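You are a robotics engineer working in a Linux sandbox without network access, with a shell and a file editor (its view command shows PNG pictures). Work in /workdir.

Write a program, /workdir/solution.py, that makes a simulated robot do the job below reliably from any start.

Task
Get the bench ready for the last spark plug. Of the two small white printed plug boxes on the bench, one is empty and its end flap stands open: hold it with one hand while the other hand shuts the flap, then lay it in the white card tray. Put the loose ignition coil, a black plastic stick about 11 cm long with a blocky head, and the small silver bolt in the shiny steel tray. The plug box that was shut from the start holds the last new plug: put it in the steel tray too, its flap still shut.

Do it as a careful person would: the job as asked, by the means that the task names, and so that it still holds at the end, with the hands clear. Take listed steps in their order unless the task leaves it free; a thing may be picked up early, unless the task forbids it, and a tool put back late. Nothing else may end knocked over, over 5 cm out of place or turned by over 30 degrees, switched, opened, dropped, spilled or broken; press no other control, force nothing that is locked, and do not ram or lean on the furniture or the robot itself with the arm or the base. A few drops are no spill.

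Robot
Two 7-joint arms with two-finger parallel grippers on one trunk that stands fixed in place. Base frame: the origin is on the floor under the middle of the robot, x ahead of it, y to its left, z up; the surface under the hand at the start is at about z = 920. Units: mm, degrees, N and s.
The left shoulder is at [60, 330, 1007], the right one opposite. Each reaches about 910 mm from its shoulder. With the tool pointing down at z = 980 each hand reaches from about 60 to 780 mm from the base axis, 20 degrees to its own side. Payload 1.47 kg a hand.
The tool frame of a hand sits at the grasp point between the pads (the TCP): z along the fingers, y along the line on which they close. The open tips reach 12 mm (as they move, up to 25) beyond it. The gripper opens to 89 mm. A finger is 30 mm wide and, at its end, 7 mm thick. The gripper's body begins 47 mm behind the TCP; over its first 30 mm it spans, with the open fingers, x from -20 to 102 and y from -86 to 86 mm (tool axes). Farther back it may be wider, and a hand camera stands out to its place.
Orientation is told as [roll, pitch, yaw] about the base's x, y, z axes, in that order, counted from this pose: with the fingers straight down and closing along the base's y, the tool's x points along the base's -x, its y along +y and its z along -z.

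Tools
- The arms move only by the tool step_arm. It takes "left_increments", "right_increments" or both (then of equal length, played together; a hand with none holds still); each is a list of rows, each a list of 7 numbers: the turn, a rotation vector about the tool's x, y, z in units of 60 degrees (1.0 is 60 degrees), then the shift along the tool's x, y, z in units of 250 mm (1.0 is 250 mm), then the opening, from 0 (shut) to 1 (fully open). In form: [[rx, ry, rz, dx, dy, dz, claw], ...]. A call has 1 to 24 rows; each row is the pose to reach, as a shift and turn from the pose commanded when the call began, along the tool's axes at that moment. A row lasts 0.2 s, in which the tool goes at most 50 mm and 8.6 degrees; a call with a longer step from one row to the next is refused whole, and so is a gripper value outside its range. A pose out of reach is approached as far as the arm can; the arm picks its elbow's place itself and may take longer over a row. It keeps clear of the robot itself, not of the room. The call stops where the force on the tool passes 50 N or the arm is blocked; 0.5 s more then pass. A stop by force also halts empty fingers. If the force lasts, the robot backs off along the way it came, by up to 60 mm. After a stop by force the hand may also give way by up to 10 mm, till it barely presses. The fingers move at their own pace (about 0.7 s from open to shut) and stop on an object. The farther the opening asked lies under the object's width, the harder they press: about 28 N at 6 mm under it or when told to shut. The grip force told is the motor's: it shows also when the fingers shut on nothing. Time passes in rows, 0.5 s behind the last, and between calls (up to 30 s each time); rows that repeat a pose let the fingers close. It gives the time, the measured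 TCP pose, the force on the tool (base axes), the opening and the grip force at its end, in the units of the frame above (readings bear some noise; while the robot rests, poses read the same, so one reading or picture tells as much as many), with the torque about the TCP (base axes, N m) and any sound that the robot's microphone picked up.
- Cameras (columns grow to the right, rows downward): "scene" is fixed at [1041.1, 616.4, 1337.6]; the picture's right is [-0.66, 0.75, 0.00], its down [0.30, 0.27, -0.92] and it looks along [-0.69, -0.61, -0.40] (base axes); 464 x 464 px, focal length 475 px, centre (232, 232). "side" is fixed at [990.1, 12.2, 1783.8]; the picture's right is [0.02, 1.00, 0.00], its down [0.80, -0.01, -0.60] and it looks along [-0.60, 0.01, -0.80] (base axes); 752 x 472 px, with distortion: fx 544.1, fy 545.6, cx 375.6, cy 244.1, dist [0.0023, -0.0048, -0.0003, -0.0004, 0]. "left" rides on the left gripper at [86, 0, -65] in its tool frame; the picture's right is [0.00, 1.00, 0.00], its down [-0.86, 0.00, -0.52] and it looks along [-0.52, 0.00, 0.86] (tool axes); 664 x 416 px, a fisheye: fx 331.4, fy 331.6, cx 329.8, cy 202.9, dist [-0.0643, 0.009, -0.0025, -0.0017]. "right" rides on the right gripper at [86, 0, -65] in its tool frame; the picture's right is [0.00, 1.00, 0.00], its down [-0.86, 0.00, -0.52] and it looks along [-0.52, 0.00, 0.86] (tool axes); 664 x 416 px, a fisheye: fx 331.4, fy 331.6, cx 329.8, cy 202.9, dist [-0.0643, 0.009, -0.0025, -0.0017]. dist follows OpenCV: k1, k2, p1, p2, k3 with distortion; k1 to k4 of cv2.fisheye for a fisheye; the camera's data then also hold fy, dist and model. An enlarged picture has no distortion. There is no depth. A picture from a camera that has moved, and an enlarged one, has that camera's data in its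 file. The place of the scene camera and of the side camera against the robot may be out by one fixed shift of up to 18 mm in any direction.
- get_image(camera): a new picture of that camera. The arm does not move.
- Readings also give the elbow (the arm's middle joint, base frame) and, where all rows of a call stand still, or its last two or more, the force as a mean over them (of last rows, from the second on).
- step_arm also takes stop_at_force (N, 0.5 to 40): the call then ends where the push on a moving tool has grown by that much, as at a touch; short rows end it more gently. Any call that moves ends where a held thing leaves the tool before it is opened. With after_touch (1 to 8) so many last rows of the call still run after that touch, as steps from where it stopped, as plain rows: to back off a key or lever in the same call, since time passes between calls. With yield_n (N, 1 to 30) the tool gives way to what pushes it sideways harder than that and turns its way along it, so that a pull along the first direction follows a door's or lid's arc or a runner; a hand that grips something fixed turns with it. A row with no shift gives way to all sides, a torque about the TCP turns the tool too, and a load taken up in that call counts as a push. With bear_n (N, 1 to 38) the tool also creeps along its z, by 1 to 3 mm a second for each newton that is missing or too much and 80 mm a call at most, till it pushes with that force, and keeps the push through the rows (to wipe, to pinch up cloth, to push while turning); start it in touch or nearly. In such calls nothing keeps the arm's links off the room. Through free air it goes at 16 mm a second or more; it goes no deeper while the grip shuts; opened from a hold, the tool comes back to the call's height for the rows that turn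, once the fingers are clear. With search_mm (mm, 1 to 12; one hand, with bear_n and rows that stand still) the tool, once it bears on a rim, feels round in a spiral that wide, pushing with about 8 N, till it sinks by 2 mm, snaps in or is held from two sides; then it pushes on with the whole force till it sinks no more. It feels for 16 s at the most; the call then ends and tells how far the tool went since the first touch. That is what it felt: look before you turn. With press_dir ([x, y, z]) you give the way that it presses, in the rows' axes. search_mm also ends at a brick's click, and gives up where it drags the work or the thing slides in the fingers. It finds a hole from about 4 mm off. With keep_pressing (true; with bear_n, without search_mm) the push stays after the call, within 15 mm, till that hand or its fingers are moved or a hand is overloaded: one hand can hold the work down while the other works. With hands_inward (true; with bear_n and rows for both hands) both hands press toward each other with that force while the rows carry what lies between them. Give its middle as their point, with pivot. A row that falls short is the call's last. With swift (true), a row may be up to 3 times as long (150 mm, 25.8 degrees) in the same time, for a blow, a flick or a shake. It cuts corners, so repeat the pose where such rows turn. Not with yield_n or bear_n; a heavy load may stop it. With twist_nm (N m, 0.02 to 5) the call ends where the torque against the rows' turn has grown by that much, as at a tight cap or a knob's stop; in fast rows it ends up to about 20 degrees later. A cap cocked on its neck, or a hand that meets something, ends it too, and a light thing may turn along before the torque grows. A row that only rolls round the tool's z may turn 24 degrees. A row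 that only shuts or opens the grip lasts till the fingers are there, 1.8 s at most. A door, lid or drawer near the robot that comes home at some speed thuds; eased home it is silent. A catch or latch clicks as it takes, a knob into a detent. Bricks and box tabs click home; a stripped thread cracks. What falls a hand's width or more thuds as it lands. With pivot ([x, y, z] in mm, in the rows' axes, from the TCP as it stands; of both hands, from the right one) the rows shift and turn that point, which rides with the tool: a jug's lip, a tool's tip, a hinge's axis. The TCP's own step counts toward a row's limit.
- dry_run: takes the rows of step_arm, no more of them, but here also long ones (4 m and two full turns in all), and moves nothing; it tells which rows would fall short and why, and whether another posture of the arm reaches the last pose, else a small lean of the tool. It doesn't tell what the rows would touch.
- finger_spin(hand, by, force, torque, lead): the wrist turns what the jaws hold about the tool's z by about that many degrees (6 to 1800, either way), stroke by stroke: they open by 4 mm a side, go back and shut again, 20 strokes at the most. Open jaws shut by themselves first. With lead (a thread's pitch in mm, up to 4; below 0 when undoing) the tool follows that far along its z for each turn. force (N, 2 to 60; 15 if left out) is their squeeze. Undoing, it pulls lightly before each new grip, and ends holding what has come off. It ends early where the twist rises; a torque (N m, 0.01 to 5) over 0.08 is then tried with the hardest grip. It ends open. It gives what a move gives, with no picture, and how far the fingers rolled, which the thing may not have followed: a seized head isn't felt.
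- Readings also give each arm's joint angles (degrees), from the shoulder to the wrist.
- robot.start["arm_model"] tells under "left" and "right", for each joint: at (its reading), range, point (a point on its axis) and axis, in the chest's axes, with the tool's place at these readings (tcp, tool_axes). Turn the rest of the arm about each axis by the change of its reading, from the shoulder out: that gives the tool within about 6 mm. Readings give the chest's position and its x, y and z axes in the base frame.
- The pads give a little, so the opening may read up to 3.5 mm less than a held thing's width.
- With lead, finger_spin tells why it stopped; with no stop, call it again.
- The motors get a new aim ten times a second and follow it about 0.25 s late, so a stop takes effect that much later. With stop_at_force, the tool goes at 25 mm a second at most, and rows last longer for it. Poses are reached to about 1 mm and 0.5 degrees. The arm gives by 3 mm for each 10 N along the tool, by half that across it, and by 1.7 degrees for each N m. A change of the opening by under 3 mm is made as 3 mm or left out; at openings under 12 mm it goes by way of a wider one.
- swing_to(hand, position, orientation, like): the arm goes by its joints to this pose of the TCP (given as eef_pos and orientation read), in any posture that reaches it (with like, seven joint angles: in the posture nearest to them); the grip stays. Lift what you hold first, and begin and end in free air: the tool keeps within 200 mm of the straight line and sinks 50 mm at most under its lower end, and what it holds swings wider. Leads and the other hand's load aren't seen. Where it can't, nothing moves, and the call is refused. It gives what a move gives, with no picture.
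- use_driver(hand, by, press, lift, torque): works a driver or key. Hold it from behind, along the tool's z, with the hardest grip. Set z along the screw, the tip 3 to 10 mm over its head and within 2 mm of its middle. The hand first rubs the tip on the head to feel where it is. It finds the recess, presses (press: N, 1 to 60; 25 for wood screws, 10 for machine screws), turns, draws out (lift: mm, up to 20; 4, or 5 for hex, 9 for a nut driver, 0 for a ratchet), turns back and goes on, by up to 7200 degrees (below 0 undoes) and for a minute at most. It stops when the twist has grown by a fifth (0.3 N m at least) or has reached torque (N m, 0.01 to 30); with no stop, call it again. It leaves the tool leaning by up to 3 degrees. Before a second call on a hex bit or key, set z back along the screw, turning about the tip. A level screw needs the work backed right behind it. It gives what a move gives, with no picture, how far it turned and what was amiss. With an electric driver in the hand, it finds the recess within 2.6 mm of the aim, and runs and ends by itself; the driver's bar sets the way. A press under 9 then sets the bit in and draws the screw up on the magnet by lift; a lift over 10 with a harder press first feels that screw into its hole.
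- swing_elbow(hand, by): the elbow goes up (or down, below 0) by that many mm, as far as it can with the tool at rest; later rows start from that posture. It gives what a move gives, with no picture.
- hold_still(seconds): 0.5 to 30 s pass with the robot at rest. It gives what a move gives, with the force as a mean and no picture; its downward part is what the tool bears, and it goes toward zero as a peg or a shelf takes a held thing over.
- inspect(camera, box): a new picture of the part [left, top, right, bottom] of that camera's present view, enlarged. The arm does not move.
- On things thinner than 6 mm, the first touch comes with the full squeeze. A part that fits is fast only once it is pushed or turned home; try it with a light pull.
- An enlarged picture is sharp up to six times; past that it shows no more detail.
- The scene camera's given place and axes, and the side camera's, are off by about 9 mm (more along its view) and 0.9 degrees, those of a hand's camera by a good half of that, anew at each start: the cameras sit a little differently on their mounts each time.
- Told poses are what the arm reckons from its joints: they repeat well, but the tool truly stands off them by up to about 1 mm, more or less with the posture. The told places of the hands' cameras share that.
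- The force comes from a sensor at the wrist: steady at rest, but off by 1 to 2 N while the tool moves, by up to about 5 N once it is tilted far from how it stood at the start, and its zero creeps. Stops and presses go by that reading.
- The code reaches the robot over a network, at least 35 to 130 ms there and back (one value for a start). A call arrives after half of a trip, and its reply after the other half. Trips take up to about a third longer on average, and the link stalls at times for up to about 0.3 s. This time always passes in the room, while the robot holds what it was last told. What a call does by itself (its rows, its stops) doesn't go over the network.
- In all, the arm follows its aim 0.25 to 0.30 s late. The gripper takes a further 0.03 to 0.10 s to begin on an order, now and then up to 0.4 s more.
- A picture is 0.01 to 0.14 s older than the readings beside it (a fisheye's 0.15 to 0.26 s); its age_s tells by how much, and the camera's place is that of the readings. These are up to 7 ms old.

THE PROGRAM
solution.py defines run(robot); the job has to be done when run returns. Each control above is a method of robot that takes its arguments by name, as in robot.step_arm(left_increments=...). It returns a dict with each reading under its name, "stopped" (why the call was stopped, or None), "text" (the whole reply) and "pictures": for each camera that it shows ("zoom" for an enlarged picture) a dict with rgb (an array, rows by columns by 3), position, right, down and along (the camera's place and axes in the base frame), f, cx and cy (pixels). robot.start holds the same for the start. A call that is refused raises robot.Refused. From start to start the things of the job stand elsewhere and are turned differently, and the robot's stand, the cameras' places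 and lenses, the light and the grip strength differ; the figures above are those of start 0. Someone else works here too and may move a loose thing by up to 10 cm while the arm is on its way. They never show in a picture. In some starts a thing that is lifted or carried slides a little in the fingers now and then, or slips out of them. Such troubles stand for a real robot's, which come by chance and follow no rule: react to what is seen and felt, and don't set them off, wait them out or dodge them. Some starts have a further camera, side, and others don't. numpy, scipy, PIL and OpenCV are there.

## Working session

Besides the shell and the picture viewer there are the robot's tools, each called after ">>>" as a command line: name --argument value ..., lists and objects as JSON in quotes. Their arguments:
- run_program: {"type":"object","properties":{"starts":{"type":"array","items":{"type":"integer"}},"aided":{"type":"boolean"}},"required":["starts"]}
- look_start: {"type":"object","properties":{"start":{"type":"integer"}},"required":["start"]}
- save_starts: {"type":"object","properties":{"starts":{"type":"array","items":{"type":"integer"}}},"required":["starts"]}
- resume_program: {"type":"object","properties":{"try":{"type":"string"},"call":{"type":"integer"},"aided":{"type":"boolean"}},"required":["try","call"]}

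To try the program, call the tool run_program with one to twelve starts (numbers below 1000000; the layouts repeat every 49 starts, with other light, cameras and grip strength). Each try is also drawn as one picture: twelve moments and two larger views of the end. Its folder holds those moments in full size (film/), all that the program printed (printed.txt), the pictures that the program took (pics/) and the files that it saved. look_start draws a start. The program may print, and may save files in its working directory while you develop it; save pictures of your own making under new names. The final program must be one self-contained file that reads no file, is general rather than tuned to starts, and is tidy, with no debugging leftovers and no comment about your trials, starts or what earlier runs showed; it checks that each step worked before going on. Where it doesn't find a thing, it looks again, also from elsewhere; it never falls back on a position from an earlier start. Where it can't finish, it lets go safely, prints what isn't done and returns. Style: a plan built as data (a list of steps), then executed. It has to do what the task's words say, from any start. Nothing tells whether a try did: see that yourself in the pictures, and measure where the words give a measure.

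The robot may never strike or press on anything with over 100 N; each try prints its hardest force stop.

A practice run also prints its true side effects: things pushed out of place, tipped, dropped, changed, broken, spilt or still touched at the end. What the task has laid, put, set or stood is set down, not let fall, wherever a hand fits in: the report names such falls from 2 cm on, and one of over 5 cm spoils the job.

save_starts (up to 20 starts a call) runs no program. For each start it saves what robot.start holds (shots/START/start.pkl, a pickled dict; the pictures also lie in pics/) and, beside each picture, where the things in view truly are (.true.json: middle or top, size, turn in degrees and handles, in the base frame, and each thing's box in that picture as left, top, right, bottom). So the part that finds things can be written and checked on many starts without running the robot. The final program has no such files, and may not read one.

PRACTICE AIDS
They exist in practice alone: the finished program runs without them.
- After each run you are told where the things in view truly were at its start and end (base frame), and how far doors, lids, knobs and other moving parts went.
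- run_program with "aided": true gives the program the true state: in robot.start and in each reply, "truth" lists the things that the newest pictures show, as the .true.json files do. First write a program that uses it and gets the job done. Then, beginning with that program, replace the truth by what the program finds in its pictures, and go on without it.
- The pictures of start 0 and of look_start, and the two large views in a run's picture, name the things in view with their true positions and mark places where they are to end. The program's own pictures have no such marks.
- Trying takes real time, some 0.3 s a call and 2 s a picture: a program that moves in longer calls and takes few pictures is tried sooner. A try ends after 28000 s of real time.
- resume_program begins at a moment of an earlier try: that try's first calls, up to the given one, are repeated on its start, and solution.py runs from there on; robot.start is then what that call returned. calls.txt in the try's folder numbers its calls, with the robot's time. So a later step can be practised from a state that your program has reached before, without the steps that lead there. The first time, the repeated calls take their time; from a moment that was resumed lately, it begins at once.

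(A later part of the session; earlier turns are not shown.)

```bash
cd /workdir; mkdir -p dev; cat > dev/tab.py <<'E'
import json,glob,pickle,sys,os
def truth(s):
    T={}
    for f in sorted(glob.glob(f'/workdir/shots/{s}/pics/*.true.json')):
        for t in json.load(open(f))['things']:
            key=t['name']
            if key in('end flap',): key+=str(t['pivot'])
            if 'sleeve' in key: key+=str(t['centre'])
            T[key]=t
    return T
if __name__=='__main__':
  for s in range(60):
    if not os.path.exists(f'/workdir/shots/{s}'): continue
    T=truth(s); st=pickle.load(open(f'/workdir/shots/{s}/start.pkl','rb'))
    print('==',s,list(st['pictures']),st['left_eef_pos'],st['right_eef_pos'],st['chest position'],st['left_orientation'],st['right_orientation'])
    o=[]
    for k,t in sorted(T.items()):
        if 'flap' in k: o.append(f"flap{t['now']}")
        elif any(w in k for w in('box','tray','bolt','coil')): o.append(f"{k.replace('number ','').replace(' plug box','box').replace('ignition ','').replace('coil bolt','bolt').replace(' parts tray','').replace(' card tray','')}{[int(x) for x in t['centre']]}y{t['yaw']:.0f}")
    print('  ',' '.join(o))
E
python3 dev/tab.py
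```

```text
== 0 ['scene', 'right', 'left', 'side'] [386.5, 62.2, 1183.3] [327.1, -329.8, 1183.7] [-0.0, 0.0, 1007.1] [0.0, 0.0, 0.0] [0.0, 0.0, 0.0]
   bolt[305, 154, 925]y-90 flap130.0 flap0.0 coil[707, 339, 932]y-82 1box[427, -310, 932]y-158 3box[650, -150, 932]y-90 steel[281, 301, 932]y0 white[324, -133, 935]y76
== 1 ['scene', 'right', 'left', 'side'] [310.3, 80.0, 1263.2] [288.1, -659.0, 1171.5] [0.2, -0.3, 1007.3] [0.0, 0.0, 0.0] [0.0, 0.0, 0.0]
   bolt[405, 103, 925]y-90 flap130.0 coil[807, 289, 932]y-82 1box[592, -349, 932]y129 3box[750, -200, 932]y-90 steel[544, 73, 932]y-141 white[452, -136, 935]y-177
== 2 ['scene', 'right', 'left', 'side'] [318.1, 37.6, 1221.0] [304.1, -246.8, 1158.2] [0.1, 0.1, 1007.1] [-0.1, 0.0, -0.1] [0.0, 0.0, 0.0]
   bolt[355, 153, 925]y-90 flap130.0 coil[757, 339, 932]y-82 1box[645, -351, 932]y-165 3box[700, -150, 932]y-90 steel[468, 304, 932]y-104 white[345, -260, 935]y-81
== 3 ['scene', 'right', 'left', 'side'] [369.4, 129.5, 1156.5] [365.0, -141.4, 1237.3] [0.1, 0.1, 1007.1] [-0.1, 0.0, 0.0] [0.0, -0.1, 0.0]
   bolt[305, 203, 925]y-90 flap130.0 flap0.0 coil[707, 389, 932]y-82 1box[477, -275, 932]y174 3box[650, -100, 932]y-90 steel[550, 359, 932]y107 white[341, 15, 935]y52
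== 4 ['scene', 'right', 'left', 'side'] [336.8, 199.5, 1209.6] [377.0, -104.8, 1229.7] [0.1, -0.1, 1007.1] [0.0, 0.0, 0.0] [0.0, 0.0, 0.0]
   bolt[355, 153, 925]y-90 flap130.0 coil[757, 339, 932]y-82 1box[637, -143, 932]y113 3box[700, -150, 932]y-90 steel[606, 305, 932]y-71 white[389, -24, 935]y-20
== 5 ['scene', 'right', 'left', 'side'] [309.7, 81.6, 1263.7] [352.9, -171.2, 1197.9] [-0.1, -0.1, 1006.9] [0.0, 0.0, 0.0] [-0.1, -0.2, 0.0]
   bolt[355, 204, 925]y-90 flap130.0 flap0.0 coil[757, 389, 932]y-82 1box[469, -271, 932]y-111 3box[700, -100, 932]y-90 steel[401, 422, 932]y119 white[384, 23, 935]y-95
== 6 ['scene', 'right', 'left', 'side'] [296.3, 121.4, 1262.1] [336.5, -201.1, 1252.7] [0.0, -0.1, 1007.1] [0.0, 0.1, -0.1] [0.0, 0.0, 0.0]
   bolt[305, 203, 925]y-90 flap130.0 coil[707, 389, 932]y-82 1box[655, -240, 932]y120 3box[650, -100, 932]y-90 steel[483, 297, 932]y-176 white[309, -218, 935]y43
== 7 ['scene', 'right', 'left', 'side'] [360.4, 152.4, 1231.0] [338.6, -195.3, 1246.7] [0.0, -0.1, 1007.1] [-0.1, 0.0, 0.0] [-0.1, -0.2, 0.1]
   bolt[305, 204, 925]y-90 flap130.0 coil[707, 389, 932]y-82 1box[393, -237, 932]y164 3box[650, -100, 932]y-90 steel[428, 350, 932]y98 white[319, -73, 935]y6
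== 8 ['scene', 'right', 'left', 'side'] [369.6, 129.5, 1177.8] [327.1, -329.9, 1178.4] [0.0, 0.0, 1007.1] [0.0, 0.0, 0.0] [0.0, -0.1, 0.0]
   bolt[355, 154, 925]y-90 flap130.0 coil[757, 339, 932]y-82 1box[485, -338, 932]y-1 3box[700, -150, 932]y-90 steel[383, 278, 932]y-100 white[410, -28, 935]y26
== 9 ['scene', 'right', 'left', 'side'] [320.1, 22.1, 1136.5] [294.4, -257.9, 1240.8] [-0.2, -0.1, 1007.1] [-0.3, 0.1, 0.4] [0.1, 0.0, -0.1]
   bolt[355, 103, 925]y-90 flap130.0 coil[757, 289, 932]y-82 1box[627, -284, 932]y-48 3box[700, -200, 932]y-90 steel[485, 58, 932]y168 white[458, -303, 935]y-168
== 10 ['scene', 'right', 'left', 'side'] [308.2, 86.4, 1241.1] [337.4, -198.2, 1265.4] [-0.1, -0.2, 1007.1] [0.1, 0.1, -0.2] [0.1, -0.1, 0.1]
   bolt[355, 203, 925]y-90 flap130.0 coil[757, 389, 932]y-82 1box[486, -284, 932]y14 3box[700, -100, 932]y-90 steel[586, 332, 932]y165 white[408, 94, 935]y-150
== 11 ['scene', 'right', 'left', 'side'] [367.8, 132.8, 1178.4] [355.4, -164.8, 1184.5] [-0.1, -0.0, 1007.0] [-0.1, 0.1, -0.1] [0.0, 0.0, 0.0]
   bolt[405, 153, 925]y-90 flap130.0 coil[807, 339, 932]y-82 1box[545, -244, 932]y15 3box[750, -150, 932]y-90 steel[611, 228, 932]y-73 white[366, -67, 935]y-30
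== 12 ['scene', 'right', 'left', 'side'] [319.8, 22.6, 1179.5] [306.1, -244.7, 1244.2] [-0.1, 0.0, 1007.0] [0.0, 0.0, 0.0] [0.0, 0.0, -0.1]
   bolt[355, 153, 925]y-90 flap130.0 coil[757, 339, 932]y-82 1box[681, -348, 932]y-24 3box[700, -150, 932]y-90 steel[359, -1, 932]y88 white[383, -167, 935]y22
== 13 ['scene', 'right', 'left', 'side'] [380.4, 94.4, 1207.9] [294.5, -258.9, 1234.3] [-0.2, -0.0, 1006.9] [0.0, 0.0, 0.0] [0.0, 0.0, -0.1]
   bolt[305, 103, 925]y-90 flap130.0 coil[707, 289, 932]y-82 1box[403, -326, 932]y142 3box[650, -200, 932]y-90 steel[490, 261, 932]y-89 white[305, -175, 935]y176
== 14 ['scene', 'right', 'left', 'side'] [315.3, 57.6, 1259.9] [336.4, -200.3, 1243.5] [0.2, -0.2, 1007.1] [0.1, 0.0, 0.0] [0.1, 0.1, 0.1]
   bolt[355, 153, 925]y-90 flap130.0 coil[757, 339, 932]y-82 1box[526, -287, 932]y-91 3box[700, -150, 932]y-90 steel[489, 279, 932]y67 white[334, -132, 935]y40
== 15 ['scene', 'right', 'left', 'side'] [319.1, 27.9, 1159.6] [360.7, -446.6, 1224.2] [0.0, 0.0, 1007.1] [0.0, 0.0, 0.0] [-0.1, 0.0, 0.0]
   bolt[355, 103, 925]y-90 flap130.0 coil[757, 289, 932]y-82 1box[422, -446, 932]y-120 3box[700, -200, 932]y-90 steel[485, 123, 932]y69 white[417, -234, 935]y-155
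== 16 ['scene', 'right', 'left', 'side'] [361.5, 151.7, 1245.2] [348.3, -178.3, 1211.4] [-0.2, 0.0, 1006.9] [0.1, 0.0, 0.0] [0.0, 0.0, 0.1]
   bolt[355, 203, 925]y-90 flap130.0 flap0.0 coil[757, 389, 932]y-82 1box[447, -288, 932]y-22 3box[700, -100, 932]y-90 steel[592, 343, 932]y109 white[475, 142, 935]y95
== 17 ['scene', 'right', 'left', 'side'] [378.0, 104.3, 1188.9] [329.5, -212.5, 1243.4] [-0.0, -0.0, 1007.0] [0.0, 0.0, 0.0] [0.0, 0.0, 0.0]
   bolt[355, 153, 925]y-90 flap130.0 coil[757, 339, 932]y-82 1box[637, -283, 932]y86 3box[700, -150, 932]y-90 steel[485, 199, 932]y-50 white[332, -52, 935]y1
== 18 ['scene', 'right', 'left', 'side'] [315.0, 54.8, 1249.4] [327.0, -330.3, 1229.7] [-0.1, 0.1, 1007.3] [0.0, 0.0, 0.0] [0.0, 0.0, 0.0]
   bolt[305, 154, 925]y-90 flap130.0 coil[707, 339, 932]y-82 1box[629, -344, 932]y166 3box[650, -150, 932]y-90 steel[326, 290, 932]y-102 white[288, -56, 935]y-59
== 19 ['scene', 'right', 'left', 'side'] [363.5, 146.3, 1165.4] [355.1, -164.9, 1159.8] [-0.1, 0.0, 1007.0] [0.0, 0.0, 0.0] [0.1, 0.0, 0.0]
   bolt[405, 103, 925]y-90 flap130.0 coil[807, 289, 932]y-82 1box[689, -126, 932]y-95 3box[750, -200, 932]y-90 steel[411, 200, 932]y-178 white[350, -298, 935]y50
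== 20 ['scene', 'right', 'left', 'side'] [380.9, 90.2, 1193.7] [326.9, -330.3, 1194.0] [-0.1, 0.1, 1007.1] [0.0, 0.0, -0.1] [0.0, 0.1, -0.1]
   bolt[355, 154, 925]y-90 flap130.0 coil[757, 339, 932]y-82 1box[676, -319, 932]y-15 3box[700, -150, 932]y-90 steel[417, 303, 932]y46 white[405, -161, 935]y-122
== 21 ['scene', 'right', 'left', 'side'] [383.0, 81.0, 1188.7] [402.5, -308.3, 1169.0] [-0.0, -0.1, 1006.9] [0.0, 0.0, 0.0] [0.0, 0.0, 0.0]
   bolt[355, 153, 925]y-90 flap130.0 flap0.0 coil[757, 339, 932]y-82 1box[401, -259, 932]y-164 3box[700, -150, 932]y-90 steel[472, 62, 932]y-89 white[296, -25, 935]y26
== 22 ['scene', 'right', 'left', 'side'] [328.3, 213.3, 1166.3] [365.5, -141.4, 1247.0] [0.0, -0.0, 1006.9] [0.1, 0.0, -0.2] [0.1, -0.1, -0.1]
   bolt[405, 154, 925]y-90 flap130.0 coil[807, 339, 932]y-82 1box[650, -70, 932]y48 3box[750, -150, 932]y-90 steel[494, 326, 932]y96 white[399, 63, 935]y-2
== 23 ['scene', 'right', 'left', 'side'] [316.3, 51.3, 1220.3] [333.8, -204.6, 1200.9] [0.0, 0.1, 1007.0] [0.0, 0.0, 0.0] [-0.1, 0.0, 0.0]
   bolt[355, 103, 925]y-90 flap130.0 coil[757, 289, 932]y-82 1box[575, -338, 932]y85 3box[700, -200, 932]y-90 steel[540, 110, 932]y87 white[324, -282, 935]y-8
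== 24 ['scene', 'right', 'left', 'side'] [383.7, 76.7, 1165.7] [329.1, -211.6, 1161.1] [-0.0, 0.1, 1007.1] [0.0, 0.0, 0.0] [-0.1, 0.0, 0.1]
   bolt[355, 153, 925]y-90 flap130.0 flap0.0 coil[757, 339, 932]y-82 1box[547, -299, 932]y-151 3box[700, -150, 932]y-90 steel[617, 294, 932]y139 white[448, 13, 935]y-165
== 25 ['scene', 'right', 'left', 'side'] [378.2, 100.1, 1208.8] [332.1, -207.6, 1200.9] [0.1, 0.0, 1007.1] [0.1, -0.1, 0.0] [0.0, 0.0, 0.0]
   bolt[305, 153, 925]y-90 flap130.0 flap0.0 coil[707, 339, 932]y-82 1box[480, -373, 932]y5 3box[650, -150, 932]y-90 steel[431, 304, 932]y124 white[395, -202, 935]y-72
== 26 ['scene', 'right', 'left', 'side'] [369.1, 130.6, 1240.9] [364.9, -140.1, 1184.2] [0.1, -0.0, 1006.9] [0.0, 0.0, 0.0] [0.0, 0.0, 0.1]
   bolt[355, 204, 925]y-90 flap130.0 flap0.0 coil[757, 389, 932]y-82 1box[511, -225, 932]y23 3box[700, -100, 932]y-90 steel[606, 393, 932]y-35 white[347, 22, 935]y-135
== 27 ['scene', 'right', 'left', 'side'] [386.4, 63.1, 1188.2] [321.6, -223.5, 1243.8] [0.1, 0.0, 1007.1] [0.0, 0.0, 0.0] [0.1, -0.1, 0.0]
   bolt[355, 203, 925]y-90 flap130.0 coil[757, 389, 932]y-82 1box[444, -361, 932]y-67 3box[700, -100, 932]y-90 steel[493, 164, 932]y-16 white[416, -207, 935]y-52
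== 28 ['scene', 'right', 'left', 'side'] [320.3, 18.4, 1239.5] [278.7, -666.4, 1205.6] [0.1, 0.0, 1007.1] [-0.1, 0.0, 0.0] [0.0, 0.0, 0.0]
   bolt[305, 103, 925]y-90 flap130.0 coil[707, 289, 932]y-82 1box[662, -400, 932]y82 3box[650, -200, 932]y-90 steel[513, 40, 932]y-85 white[289, -77, 935]y-73
== 29 ['scene', 'right', 'left', 'side'] [387.8, 55.1, 1250.2] [343.2, -188.9, 1242.0] [0.1, 0.1, 1006.9] [0.0, 0.0, 0.0] [0.1, 0.0, -0.2]
   bolt[355, 103, 925]y-90 flap130.0 coil[757, 289, 932]y-82 1box[566, -285, 932]y-21 3box[700, -200, 932]y-90 steel[465, 203, 932]y-178 white[321, -4, 935]y-149
== 30 ['scene', 'right', 'left', 'side'] [386.5, 60.0, 1225.3] [312.3, -236.7, 1183.6] [0.1, 0.2, 1006.8] [0.1, 0.0, 0.0] [0.1, 0.1, 0.0]
   bolt[355, 153, 925]y-90 flap130.0 coil[757, 339, 932]y-82 1box[423, -322, 932]y52 3box[700, -150, 932]y-90 steel[488, 93, 932]y-177 white[426, -184, 935]y170
== 31 ['scene', 'right', 'left', 'side'] [374.4, 116.1, 1231.1] [425.5, -248.8, 1179.2] [0.1, 0.1, 1007.1] [0.1, 0.0, 0.0] [0.0, 0.0, 0.0]
   bolt[355, 153, 925]y-90 flap130.0 coil[757, 339, 932]y-82 1box[463, -252, 932]y135 3box[700, -150, 932]y-90 steel[550, 58, 932]y10 white[310, 45, 935]y-115
== 32 ['scene', 'right', 'left', 'side'] [383.6, 80.5, 1172.7] [296.8, -255.3, 1207.4] [0.0, -0.1, 1007.0] [0.0, 0.1, -0.1] [0.0, 0.0, 0.0]
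   bolt[355, 103, 925]y-90 flap130.0 coil[757, 289, 932]y-82 1box[797, -417, 932]y-179 3box[700, -200, 932]y-90 steel[560, 271, 932]y75 white[341, -55, 935]y-173
== 33 ['scene', 'right', 'left', 'side'] [381.9, 87.9, 1182.3] [435.0, -329.8, 1181.8] [0.0, -0.1, 1006.9] [0.0, 0.0, 0.0] [0.2, -0.2, 0.0]
   bolt[405, 154, 925]y-90 flap130.0 flap0.0 coil[807, 339, 932]y-82 1box[701, -274, 932]y-150 3box[750, -150, 932]y-90 steel[370, 279, 932]y-165 white[435, -135, 935]y63
== 34 ['scene', 'right', 'left', 'side'] [369.1, 131.8, 1193.3] [344.0, -187.0, 1195.5] [-0.2, 0.1, 1006.8] [0.0, 0.0, 0.0] [0.0, 0.0, 0.0]
   bolt[355, 203, 925]y-90 flap130.0 flap0.0 coil[757, 389, 932]y-82 1box[440, -325, 932]y69 3box[700, -100, 932]y-90 steel[452, 271, 932]y80 white[400, 35, 935]y50
== 35 ['scene', 'right', 'left', 'side'] [386.3, 64.8, 1183.4] [341.8, -190.7, 1183.0] [-0.0, 0.1, 1007.2] [0.0, 0.0, 0.0] [0.0, 0.0, 0.0]
   bolt[305, 153, 925]y-90 flap130.0 flap0.0 coil[707, 339, 932]y-82 1box[518, -241, 932]y-95 3box[650, -150, 932]y-90 steel[424, 331, 932]y-59 white[318, -271, 935]y-79
== 36 ['scene', 'right', 'left', 'side'] [359.8, 154.8, 1242.4] [359.0, -596.2, 1195.3] [-0.2, -0.1, 1006.9] [0.0, 0.0, 0.0] [0.0, 0.0, 0.0]
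   bolt[405, 203, 925]y-90 flap130.0 coil[807, 389, 932]y-82 1box[757, -193, 932]y178 3box[750, -100, 932]y-90 steel[471, 391, 932]y-15 white[404, 28, 935]y-33
== 37 ['scene', 'right', 'left', 'side'] [319.8, 22.2, 1136.0] [300.2, -252.2, 1255.0] [-0.1, 0.0, 1007.0] [0.0, 0.0, 0.0] [0.1, -0.1, -0.1]
   bolt[305, 203, 925]y-90 flap130.0 flap0.0 coil[707, 389, 932]y-82 1box[421, -332, 932]y-82 3box[650, -100, 932]y-90 steel[424, 238, 932]y-29 white[290, -205, 935]y-104
== 38 ['scene', 'right', 'left', 'side'] [352.1, 170.5, 1216.0] [305.2, -97.7, 1264.9] [0.1, 0.0, 1006.9] [0.0, 0.0, 0.0] [0.0, 0.0, 0.0]
   bolt[405, 204, 925]y-90 flap130.0 coil[807, 389, 932]y-82 1box[679, -204, 932]y146 3box[750, -100, 932]y-90 steel[500, 338, 932]y57 white[348, 49, 935]y-120
== 39 ['scene', 'right', 'left', 'side'] [357.1, 163.1, 1255.4] [343.7, -612.0, 1164.2] [-0.2, 0.0, 1007.0] [-0.1, 0.1, 0.0] [0.0, -0.1, -0.1]
   bolt[355, 203, 925]y-90 flap130.0 coil[757, 389, 932]y-82 1box[687, -285, 932]y145 3box[700, -100, 932]y-90 steel[552, 363, 932]y125 white[311, 11, 935]y-95
== 40 ['scene', 'right', 'left', 'side'] [385.7, 70.2, 1184.0] [327.5, -329.5, 1184.2] [0.4, 0.0, 1007.0] [0.1, 0.1, 0.0] [-0.1, 0.0, 0.0]
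   bolt[405, 154, 925]y-90 flap130.0 coil[807, 339, 932]y-82 1box[518, -434, 932]y-103 3box[750, -150, 932]y-90 steel[380, 276, 932]y73 white[556, 94, 935]y155
== 41 ['scene', 'right', 'left', 'side'] [314.6, 59.9, 1228.0] [309.3, -643.5, 1187.4] [0.1, 0.0, 1006.9] [0.0, 0.1, 0.0] [0.0, 0.0, 0.0]
   bolt[405, 203, 925]y-90 flap130.0 coil[807, 389, 932]y-82 1box[777, -325, 932]y-121 3box[750, -100, 932]y-90 steel[588, 213, 932]y-60 white[367, -121, 935]y141
== 42 ['scene', 'right', 'left', 'side'] [319.7, 4.0, 1190.2] [261.3, -676.3, 1195.8] [-0.1, -0.0, 1006.8] [0.0, 0.0, -0.2] [0.0, 0.0, -0.1]
   bolt[305, 103, 925]y-90 flap130.0 coil[707, 289, 932]y-82 1box[663, -412, 932]y-71 3box[650, -200, 932]y-90 steel[435, 239, 932]y-32 white[334, -147, 935]y94
== 43 ['scene', 'right', 'left', 'side'] [365.2, 140.8, 1172.1] [331.2, -208.1, 1231.2] [-0.1, 0.0, 1007.0] [0.0, 0.0, 0.0] [0.1, 0.0, 0.1]
   bolt[405, 203, 925]y-90 flap130.0 coil[807, 389, 932]y-82 1box[501, -262, 932]y-96 3box[750, -100, 932]y-90 steel[564, 246, 932]y28 white[378, -131, 935]y153
== 44 ['scene', 'right', 'left', 'side'] [300.0, 113.2, 1261.0] [350.4, -175.3, 1213.6] [-0.1, 0.1, 1006.9] [0.1, 0.0, 0.0] [0.2, 0.0, 0.1]
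   bolt[405, 204, 925]y-90 flap130.0 coil[807, 389, 932]y-82 1box[652, -177, 932]y14 3box[750, -100, 932]y-90 steel[597, 244, 932]y-92 white[415, -214, 935]y178
== 45 ['scene', 'right', 'left', 'side'] [362.7, 147.3, 1259.9] [342.9, -189.6, 1179.8] [0.0, 0.1, 1007.0] [0.0, 0.0, -0.1] [-0.2, 0.0, 0.0]
   bolt[355, 153, 925]y-90 flap130.0 coil[757, 339, 932]y-82 1box[464, -214, 932]y-2 3box[700, -150, 932]y-90 steel[507, 190, 932]y-174 white[378, -39, 935]y-162
== 46 ['scene', 'right', 'left', 'side'] [311.9, 73.8, 1242.0] [337.1, -198.8, 1242.4] [0.0, -0.2, 1007.0] [0.0, -0.1, 0.1] [0.0, 0.0, 0.1]
   bolt[505, 103, 925]y-90 flap130.0 coil[907, 289, 932]y-82 1box[600, -289, 932]y136 3box[850, -200, 932]y-90 steel[553, 229, 932]y-9 white[477, -158, 935]y18
== 47 ['scene', 'right', 'left', 'side'] [457.4, 72.2, 1159.4] [327.1, -329.8, 1159.1] [0.1, 0.0, 1007.0] [0.0, 0.0, 0.0] [0.1, 0.1, 0.0]
   bolt[355, 153, 925]y-90 flap130.0 flap0.0 coil[757, 339, 932]y-82 1box[471, -420, 932]y133 3box[700, -150, 932]y-90 steel[375, 295, 932]y37 white[371, -150, 935]y-24
== 48 ['scene', 'right', 'left', 'side'] [370.8, 125.4, 1184.6] [433.8, -330.9, 1184.9] [0.0, -0.1, 1006.9] [0.0, 0.0, 0.0] [0.0, 0.0, -0.1]
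   bolt[305, 154, 925]y-90 flap130.0 flap0.0 coil[707, 339, 932]y-82 1box[378, -202, 932]y-61 3box[650, -150, 932]y-90 steel[323, 302, 932]y157 white[340, -65, 935]y-176
== 49 ['scene', 'right', 'left', 'side'] [375.9, 110.1, 1182.9] [326.6, -329.3, 1183.3] [-0.1, -0.1, 1006.9] [0.0, 0.0, 0.0] [0.0, -0.1, 0.1]
   bolt[305, 154, 925]y-90 flap130.0 flap0.0 coil[707, 339, 932]y-82 1box[427, -310, 932]y-158 3box[650, -150, 932]y-90 steel[281, 301, 932]y0 white[324, -133, 935]y76
== 50 ['scene', 'right', 'left', 'side'] [386.9, 60.6, 1228.9] [321.9, -221.3, 1230.1] [-0.2, 0.1, 1006.9] [0.0, -0.1, 0.1] [0.0, 0.1, 0.1]
   bolt[405, 103, 925]y-90 flap130.0 coil[807, 289, 932]y-82 1box[592, -349, 932]y129 3box[750, -200, 932]y-90 steel[544, 73, 932]y-141 white[452, -136, 935]y-177
== 51 ['scene', 'right', 'left', 'side'] [316.5, 51.8, 1228.5] [296.8, -255.3, 1180.4] [-0.1, -0.1, 1007.0] [0.0, 0.0, 0.0] [0.1, 0.0, 0.0]
   bolt[355, 153, 925]y-90 flap130.0 coil[757, 339, 932]y-82 1box[645, -351, 932]y-165 3box[700, -150, 932]y-90 steel[468, 304, 932]y-104 white[345, -260, 935]y-81
== 52 ['scene', 'right', 'left', 'side'] [361.1, 151.2, 1257.0] [363.8, -145.5, 1168.4] [-0.1, 0.0, 1007.1] [0.0, 0.0, -0.1] [0.0, 0.0, -0.2]
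   bolt[305, 203, 925]y-90 flap130.0 flap0.0 coil[707, 389, 932]y-82 1box[477, -275, 932]y174 3box[650, -100, 932]y-90 steel[550, 359, 932]y107 white[341, 15, 935]y52
== 53 ['scene', 'right', 'left', 'side'] [337.5, 198.4, 1181.7] [364.1, -590.8, 1164.8] [0.1, -0.0, 1006.9] [0.0, 0.0, 0.0] [0.1, -0.1, 0.1]
   bolt[355, 153, 925]y-90 flap130.0 coil[757, 339, 932]y-82 1box[637, -143, 932]y113 3box[700, -150, 932]y-90 steel[606, 305, 932]y-71 white[389, -24, 935]y-20
== 54 ['scene', 'right', 'left', 'side'] [374.4, 113.9, 1228.7] [352.8, -169.9, 1204.5] [-0.1, -0.1, 1007.0] [0.0, -0.1, -0.1] [0.0, 0.0, 0.0]
   bolt[355, 204, 925]y-90 flap130.0 flap0.0 coil[757, 389, 932]y-82 1box[469, -271, 932]y-111 3box[700, -100, 932]y-90 steel[401, 422, 932]y119 white[384, 23, 935]y-95
== 55 ['scene', 'right', 'left', 'side'] [355.8, 163.2, 1188.8] [362.5, -148.9, 1252.0] [0.1, -0.0, 1007.0] [0.1, -0.1, -0.1] [-0.1, 0.0, 0.0]
   bolt[305, 203, 925]y-90 flap130.0 coil[707, 389, 932]y-82 1box[655, -240, 932]y120 3box[650, -100, 932]y-90 steel[483, 297, 932]y-176 white[309, -218, 935]y43
== 56 ['scene', 'right', 'left', 'side'] [352.5, 170.5, 1213.1] [362.4, -148.3, 1236.8] [0.0, 0.0, 1007.0] [0.0, 0.0, 0.0] [0.0, 0.0, 0.0]
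   bolt[305, 203, 925]y-90 flap130.0 flap0.0 coil[707, 389, 932]y-82 1box[393, -237, 932]y164 3box[650, -100, 932]y-90 steel[428, 350, 932]y98 white[319, -73, 935]y6
== 57 ['scene', 'right', 'left', 'side'] [379.5, 98.0, 1167.4] [433.5, -329.3, 1167.5] [0.3, 0.1, 1007.0] [-0.1, 0.0, 0.0] [-0.1, 0.0, 0.2]
   bolt[355, 154, 925]y-90 flap130.0 flap0.0 coil[757, 339, 932]y-82 1box[485, -338, 932]y-1 3box[700, -150, 932]y-90 steel[383, 278, 932]y-100 white[410, -28, 935]y26
== 58 ['scene', 'right', 'left', 'side'] [319.3, 20.1, 1198.5] [334.9, -202.9, 1240.8] [0.1, -0.0, 1006.9] [0.0, 0.0, -0.1] [0.0, 0.0, 0.0]
   bolt[355, 103, 925]y-90 flap130.0 coil[757, 289, 932]y-82 1box[627, -284, 932]y-48 3box[700, -200, 932]y-90 steel[485, 58, 932]y168 white[458, -303, 935]y-168
== 59 ['scene', 'right', 'left', 'side'] [363.3, 145.6, 1202.7] [352.6, -171.0, 1193.6] [-0.0, 0.0, 1006.9] [0.0, 0.0, 0.0] [0.0, -0.2, -0.3]
   bolt[355, 204, 925]y-90 flap130.0 flap0.0 coil[757, 389, 932]y-82 1box[486, -284, 932]y15 3box[700, -100, 932]y-90 steel[586, 332, 932]y165 white[408, 94, 935]y-150
```

```bash
cd /workdir; cat > dev/mont.py <<'E'
import sys,cv2,numpy as np
def mont(files,out,cols=2,scale=1,labels=None):
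    ims=[cv2.imread(f) if isinstance(f,str) else f for f in files]
    ims=[cv2.resize(i,None,fx=scale,fy=scale,interpolation=cv2.INTER_AREA if scale<1 else cv2.INTER_CUBIC) for i in ims]
    h=max(i.shape[0] for i in ims); w=max(i.shape[1] for i in ims)
    rows=(len(ims)+cols-1)//cols
    M=np.zeros((rows*h,cols*w,3),np.uint8)
    for k,i in enumerate(ims):
        r,c=divmod(k,cols); M[r*h:r*h+i.shape[0],c*w:c*w+i.shape[1]]=i
        lab=labels[k] if labels else (files[k][-28:] if isinstance(files[k],str) else '')
        cv2.putText(M,str(lab),(c*w+3,r*h+14),0,0.45,(0,0,0),3); cv2.putText(M,str(lab),(c*w+3,r*h+14),0,0.45,(0,255,255),1)
    cv2.imwrite(out,M)
if __name__=='__main__':
    mont(sys.argv[4:],sys.argv[1],int(sys.argv[2]),float(sys.argv[3]))
E
python3 dev/mont.py /tmp/a.png 2 1 shots/{1,4,32,36,46,48}/pics/000_side.png;  python3 dev/mont.py /tmp/b.png 3 1 shots/{1,4,32,36,46,48}/pics/000_scene.png; python3 -c "
import sys; sys.path.insert(0,'dev')
from tab import *
import collections
c=collections.Counter()
for s in range(60):
    for k,t in truth(s).items(): c[t['name']]+=1
print(c)
for s in (4,46,32):
    for k,t in truth(s).items(): print(s,{a:b for a,b in t.items() if a!='box'})
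"
```

```text
Counter({'cardboard plug sleeve': 111, 'end flap': 80, 'number 1 plug box': 60, 'white card tray': 60, 'coil bolt': 60, 'steel parts tray': 60, 'ignition coil': 60, 'number 3 plug box': 60, 'old number 1 spark plug': 34, 'old number 2 spark plug': 26, 'blue rag': 18, 'vice jaw': 7, 'vice screw bar': 6, 'blue ratchet': 3, 'safety goggles': 1, 'blue ratchet reverse lever': 1, 'blue ratchet square drive': 1})
4 {'name': 'number 1 plug box', 'centre': [637.0, -143.0, 932.0], 'size': [100.0, 25.0, 25.0], 'yaw': 113.0, 'tilt': 0, 'foot_top_z': [920.0, 945.0]}
4 {'name': 'end flap', 'centre': [614.0, -87.0, 953.0], 'handles': [[611.0, -82.0, 959.0]], 'moves': 'turns', 'axis': [0.92, 0.39, 0.0], 'pivot': [617.0, -97.0, 945.0], 'now': 130.0, 'shut_open': [0.0, 170.0]}
4 {'name': 'white card tray', 'centre': [389.0, -24.0, 935.0], 'size': [140.0, 90.0, 30.0], 'yaw': -20.0, 'tilt': 0, 'foot_top_z': [920.0, 950.0]}
4 {'name': 'coil bolt', 'centre': [355.0, 153.0, 925.0], 'size': [12.0, 12.0, 27.0], 'yaw': -90.0, 'tilt': 81, 'foot_top_z': [916.0, 934.0]}
4 {'name': 'steel parts tray', 'centre': [606.0, 305.0, 932.0], 'size': [150.0, 110.0, 25.0], 'yaw': -71.0, 'tilt': 0, 'foot_top_z': [920.0, 945.0]}
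4 {'name': 'ignition coil', 'centre': [757.0, 339.0, 932.0], 'size': [25.0, 48.0, 105.0], 'yaw': -82.0, 'tilt': 89, 'foot_top_z': [918.0, 946.0]}
4 {'name': 'number 3 plug box', 'centre': [700.0, -150.0, 932.0], 'size': [100.0, 25.0, 25.0], 'yaw': -90.0, 'tilt': 0, 'foot_top_z': [920.0, 945.0]}
4 {'name': 'cardboard plug sleeve', 'centre': [523.0, -80.0, 927.0], 'size': [16.0, 16.0, 33.0], 'yaw': -80.0, 'tilt': 90, 'foot_top_z': [917.0, 938.0]}
4 {'name': 'cardboard plug sleeve', 'centre': [564.0, -154.0, 927.0], 'size': [16.0, 16.0, 33.0], 'yaw': -150.0, 'tilt': 90, 'foot_top_z': [917.0, 938.0]}
46 {'name': 'number 1 plug box', 'centre': [600.0, -289.0, 932.0], 'size': [100.0, 25.0, 25.0], 'yaw': 136.0, 'tilt': 0, 'foot_top_z': [920.0, 945.0]}
46 {'name': 'end flap', 'centre': [557.0, -247.0, 953.0], 'handles': [[552.0, -243.0, 959.0]], 'moves': 'turns', 'axis': [0.7, 0.72, 0.0], 'pivot': [564.0, -254.0, 945.0], 'now': 130.0, 'shut_open': [0.0, 170.0]}
46 {'name': 'white card tray', 'centre': [477.0, -158.0, 935.0], 'size': [140.0, 90.0, 30.0], 'yaw': 18.0, 'tilt': 0, 'foot_top_z': [920.0, 950.0]}
46 {'name': 'coil bolt', 'centre': [505.0, 103.0, 925.0], 'size': [12.0, 12.0, 27.0], 'yaw': -90.0, 'tilt': 81, 'foot_top_z': [916.0, 934.0]}
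46 {'name': 'steel parts tray', 'centre': [553.0, 229.0, 932.0], 'size': [150.0, 110.0, 25.0], 'yaw': -9.0, 'tilt': 0, 'foot_top_z': [920.0, 945.0]}
46 {'name': 'ignition coil', 'centre': [907.0, 289.0, 932.0], 'size': [25.0, 48.0, 105.0], 'yaw': -82.0, 'tilt': 89, 'foot_top_z': [918.0, 946.0]}
46 {'name': 'number 3 plug box', 'centre': [850.0, -200.0, 932.0], 'size': [100.0, 25.0, 25.0], 'yaw': -90.0, 'tilt': 0, 'foot_top_z': [920.0, 945.0]}
32 {'name': 'number 1 plug box', 'centre': [797.0, -417.0, 932.0], 'size': [100.0, 25.0, 25.0], 'yaw': -179.0, 'tilt': 0, 'foot_top_z': [920.0, 945.0]}
32 {'name': 'end flap', 'centre': [736.0, -418.0, 953.0], 'handles': [[731.0, -419.0, 959.0]], 'moves': 'turns', 'axis': [-0.02, 1.0, 0.0], 'pivot': [746.0, -418.0, 945.0], 'now': 130.0, 'shut_open': [0.0, 170.0]}
32 {'name': 'white card tray', 'centre': [341.0, -55.0, 935.0], 'size': [140.0, 90.0, 30.0], 'yaw': -173.0, 'tilt': 0, 'foot_top_z': [920.0, 950.0]}
32 {'name': 'coil bolt', 'centre': [355.0, 103.0, 925.0], 'size': [12.0, 12.0, 27.0], 'yaw': -90.0, 'tilt': 81, 'foot_top_z': [916.0, 934.0]}
32 {'name': 'steel parts tray', 'centre': [560.0, 271.0, 932.0], 'size': [150.0, 110.0, 25.0], 'yaw': 75.0, 'tilt': 0, 'foot_top_z': [920.0, 945.0]}
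32 {'name': 'ignition coil', 'centre': [757.0, 289.0, 932.0], 'size': [25.0, 48.0, 105.0], 'yaw': -82.0, 'tilt': 89, 'foot_top_z': [918.0, 946.0]}
32 {'name': 'number 3 plug box', 'centre': [700.0, -200.0, 932.0], 'size': [100.0, 25.0, 25.0], 'yaw': -90.0, 'tilt': 0, 'foot_top_z': [920.0, 945.0]}
32 {'name': 'cardboard plug sleeve', 'centre': [523.0, -130.0, 927.0], 'size': [16.0, 16.0, 33.0], 'yaw': -80.0, 'tilt': 90, 'foot_top_z': [917.0, 938.0]}
32 {'name': 'cardboard plug sleeve', 'centre': [564.0, -204.0, 927.0], 'size': [16.0, 16.0, 33.0], 'yaw': -150.0, 'tilt': 90, 'foot_top_z': [917.0, 938.0]}
32 {'name': 'old number 1 spark plug', 'centre': [696.0, 116.0, 927.0], 'size': [16.0, 15.0, 92.0], 'yaw': 113.0, 'tilt': 92, 'foot_top_z': [914.0, 940.0]}
32 {'name': 'old number 2 spark plug', 'centre': [710.0, 61.0, 927.0], 'size': [16.0, 15.0, 92.0], 'yaw': 96.0, 'tilt': 92, 'foot_top_z': [914.0, 940.0]}
```

View /tmp/a.png

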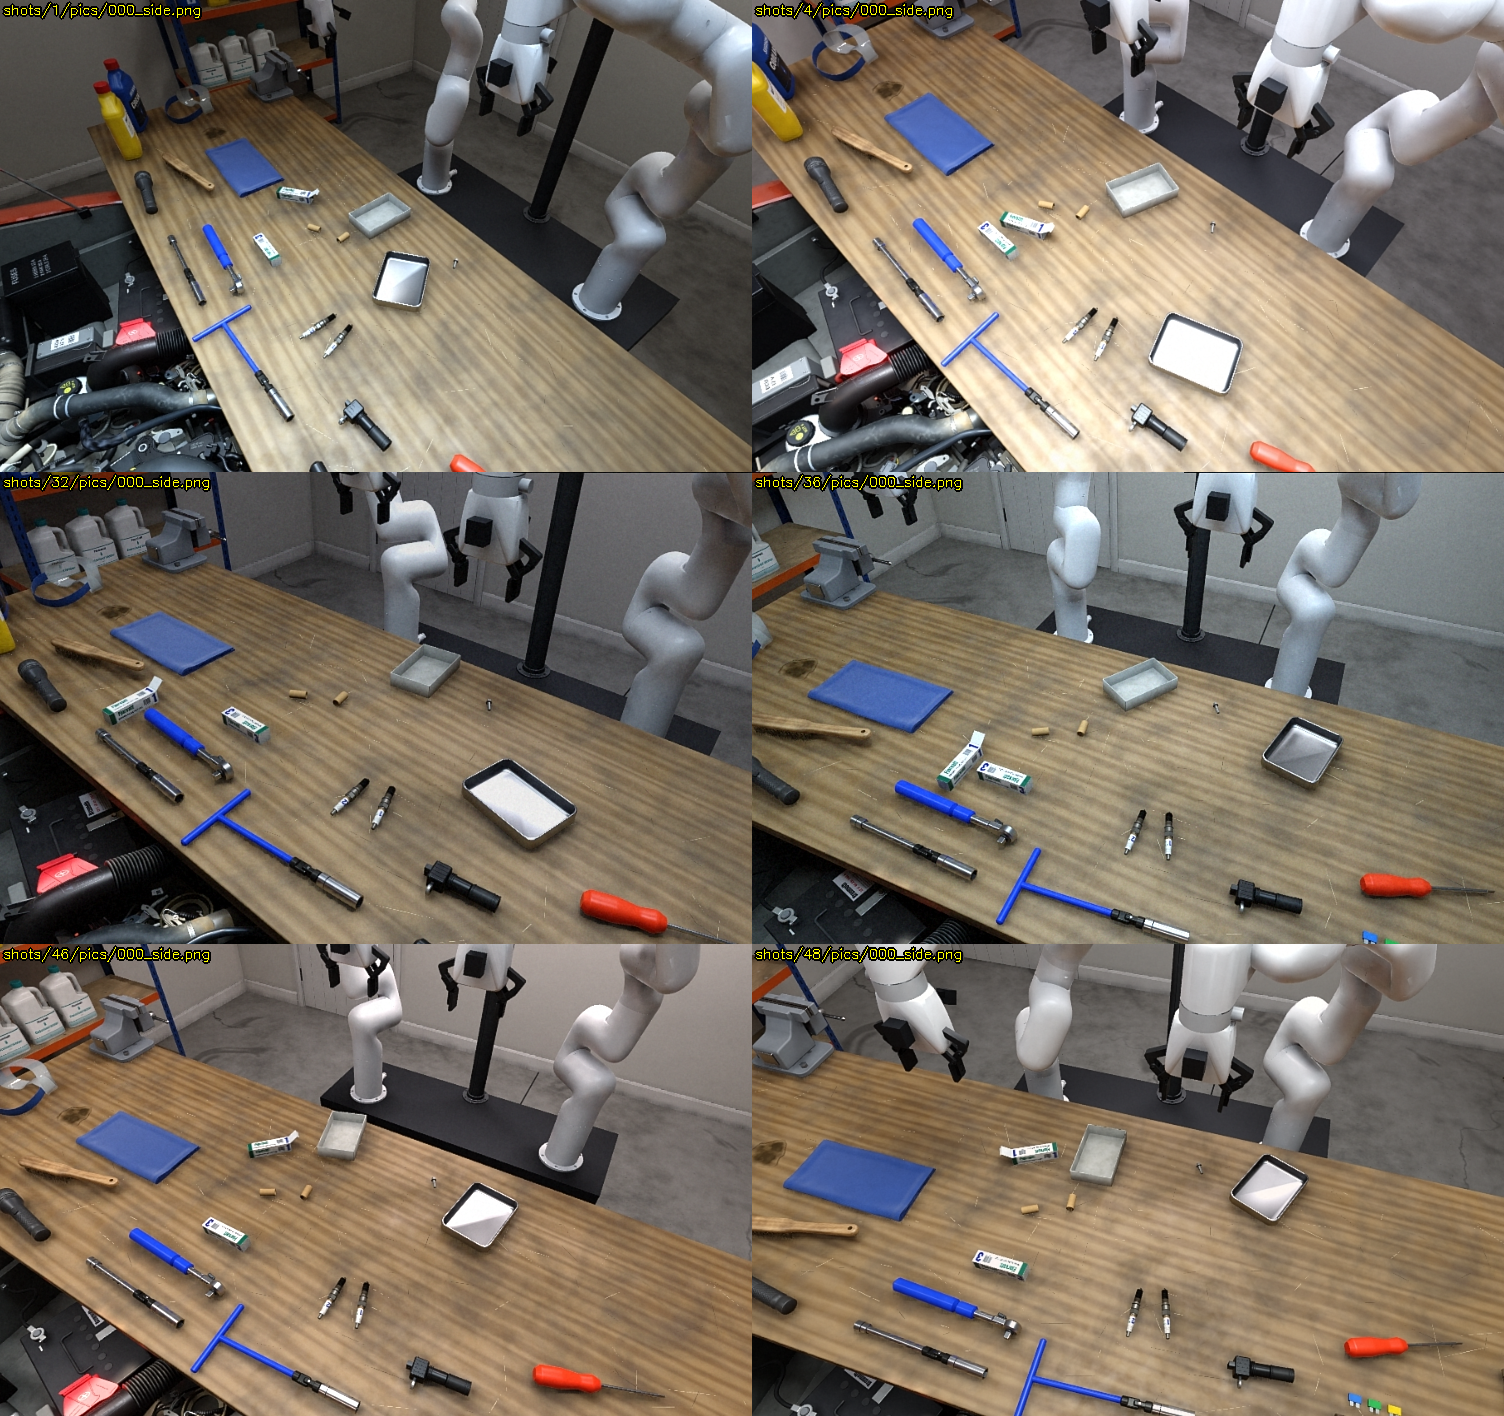

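View /tmp/b.png

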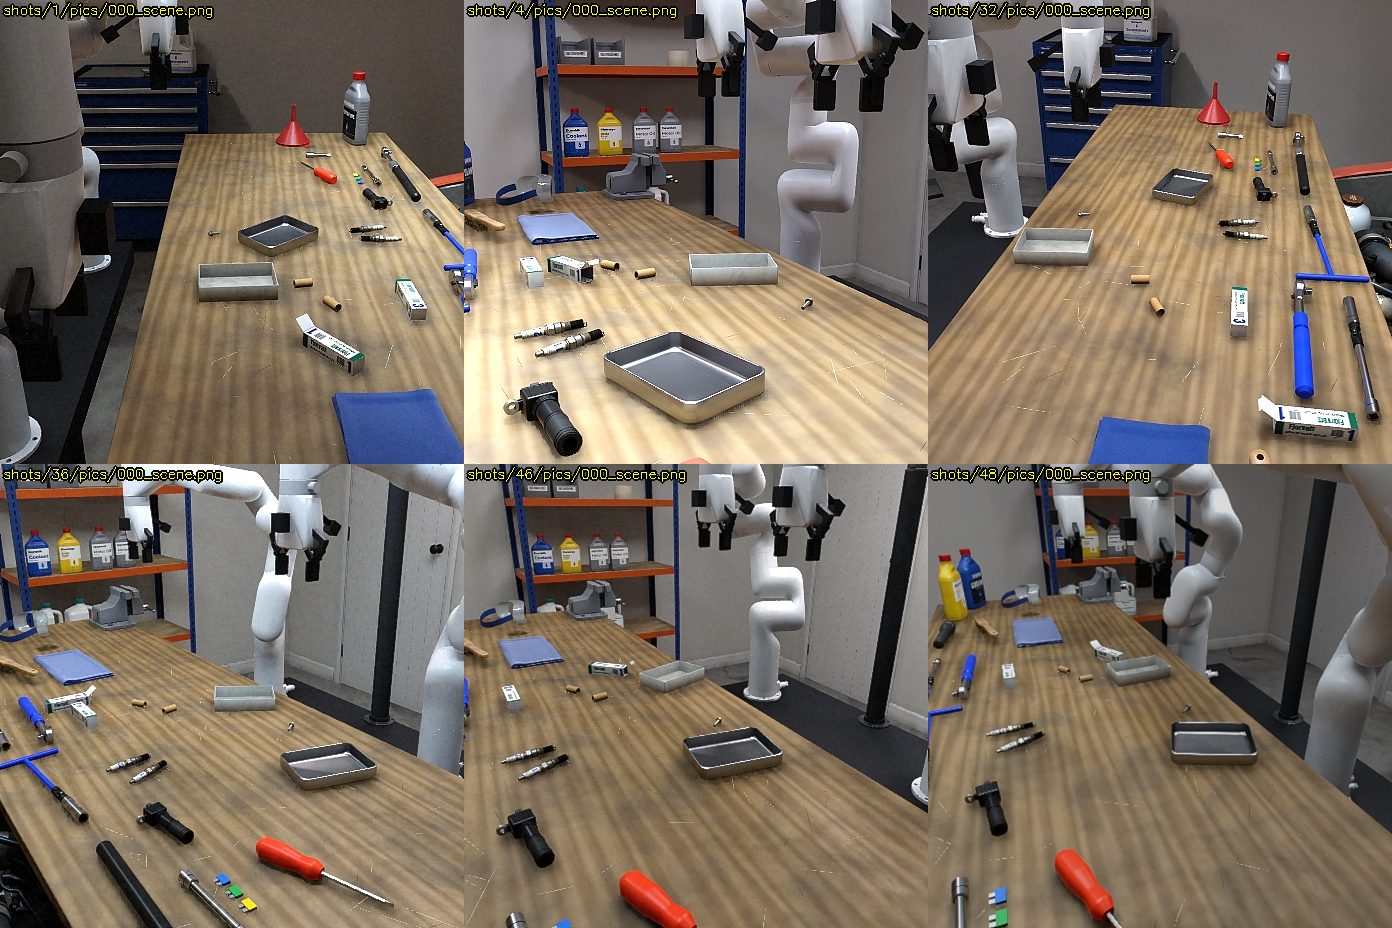

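```bash
cd /workdir; cat > dev/base.py <<'E'
import numpy as np, cv2, time, pickle
from scipy.spatial.transform import Rotation as Rot
np.set_printoptions(precision=1,suppress=True,linewidth=200)
R0=np.diag([-1.,1,-1])
def rpy2R(o): return Rot.from_euler('xyz',o,degrees=True).as_matrix()@R0
def R2rpy(R): return Rot.from_matrix(R@R0).as_euler('xyz',degrees=True)
class B:
    def __init__(s,robot):
        s.r=robot; s.last=robot.start; s.open={'left':1.0,'right':1.0}
        s.truth={}
        s.upd(robot.start)
    def upd(s,r):
        if 'left_eef_pos' in r: s.last=r
        for t in r.get('truth',[]) if isinstance(r.get('truth'),list) else (r.get('truth') or {}).get('things',[]):
            s.truth[t['name']+(str(round(t['now'])>60) if 'flap' in t['name'] else '')]=t
        return r
    def pose(s,h): return np.array(s.last[h+'_eef_pos'],float),rpy2R(s.last[h+'_orientation'])
    def rows(s,h,p,R,claw,step=40,turn=8):
        p0,Ra=s.pose(h); d=Ra.T@(np.array(p,float)-p0); rv=Rot.from_matrix(Ra.T@R).as_rotvec(degrees=True)
        n=max(1,int(np.ceil(max(np.linalg.norm(d)/step,np.linalg.norm(rv)/turn))))
        return [list(rv*k/n/60)+list(d*k/n/250)+[claw] for k in range(1,n+1)]
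    def move(s,h,p,R=None,claw=None,step=40,turn=8,hold=0,**kw):
        if R is None: R=s.pose(h)[1]
        if claw is not None: s.open[h]=claw
        for _ in range(8):
            rows=s.rows(h,p,R,s.open[h],step,turn); rows+=[rows[-1]]*hold
            r=s.upd(s.r.step_arm(**{h+'_increments':[[float(x) for x in w] for w in rows[:24]]},**kw))
            if len(rows)<=24 or r['stopped']: break
        return r
def proj(c,P):
    P=np.atleast_2d(P)-c['position']; x=P@c['right']; y=P@c['down']; z=P@c['along']
    if c.get('model')=='fisheye':
        r=np.hypot(x,y); th=np.arctan2(r,z); k=c['dist']; td=th*(1+k[0]*th**2+k[1]*th**4+k[2]*th**6+k[3]*th**8); s=td/np.maximum(r,1e-9)
        return np.c_[c['cx']+c['f']*x*s,c['cy']+c.get('fy',c['f'])*y*s]
    return np.c_[c['cx']+c['f']*x/z,c['cy']+c.get('fy',c['f'])*y/z]
E
cat > dev/e1.py <<'E'
def run(robot):
    b=B(robot)
    print(robot.start.keys()); print(robot.start.get('truth'))
    print([x for x in dir(robot) if not x.startswith('_')])
    T=b.truth
    box=T['number 1 plug box']; c=np.array(box['centre']); yaw=box['yaw']
    def zoom(h,P,w):
        t=time.time()
        r=b.upd(robot.get_image(camera=h)); cam=r['pictures'][h]
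        u,v=proj(cam,P)[0]
        z=robot.inspect(camera=h,box=[int(u-w),int(v-w*.63),int(u+w),int(v+w*.63)])
        print({k:(v.shape if k=='rgb' else v) for k,v in z['pictures']['zoom'].items()}, z['text'], z.get('clock'),time.time()-t)
    r=b.move('right',c+[0,0,150],rpy2R([0,0,0])); print(r['text'],r['pictures'].keys())
    zoom('right',c,120)
    f=np.array(T['end flapTrue']['centre'])
    zoom('right',f,50)
    for y in (90,):
        r=b.move('right',f+[0,0,80],rpy2R([0,0,yaw+180+y])); print(r['text'])
        zoom('right',f,80)
    r=b.move('right',f+[0,0,60],rpy2R([0,0,yaw+180])); print(r['text'])
    zoom('right',f,80)
    c=np.array(T['ignition coil']['centre'])
    r=b.move('left',c+[0,0,120],rpy2R([0,0,0])); print(r['text'])
    zoom('left',c,130)
    c=np.array(T['coil bolt']['centre'])
    r=b.move('left',c+[0,0,120],rpy2R([0,0,0])); print(r['text'])
    zoom('left',c,55)
    for cam in ('side','scene'):
        r=b.upd(robot.get_image(camera=cam)); u,v=proj(r['pictures'][cam],f)[0]
        z=robot.inspect(camera=cam,box=[int(u-40),int(v-30),int(u+40),int(v+30)])
        print({k:(v.shape if k=='rgb' else v) for k,v in z['pictures']['zoom'].items()})
    p,R=b.pose('left')
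    print(robot.dry_run(left_increments=[[0,0,0,-(900-p[0])/250,(289-p[1])/250,0.4,1]]))
E
cat dev/base.py dev/e1.py > solution.py
```

```text
(no output)
```

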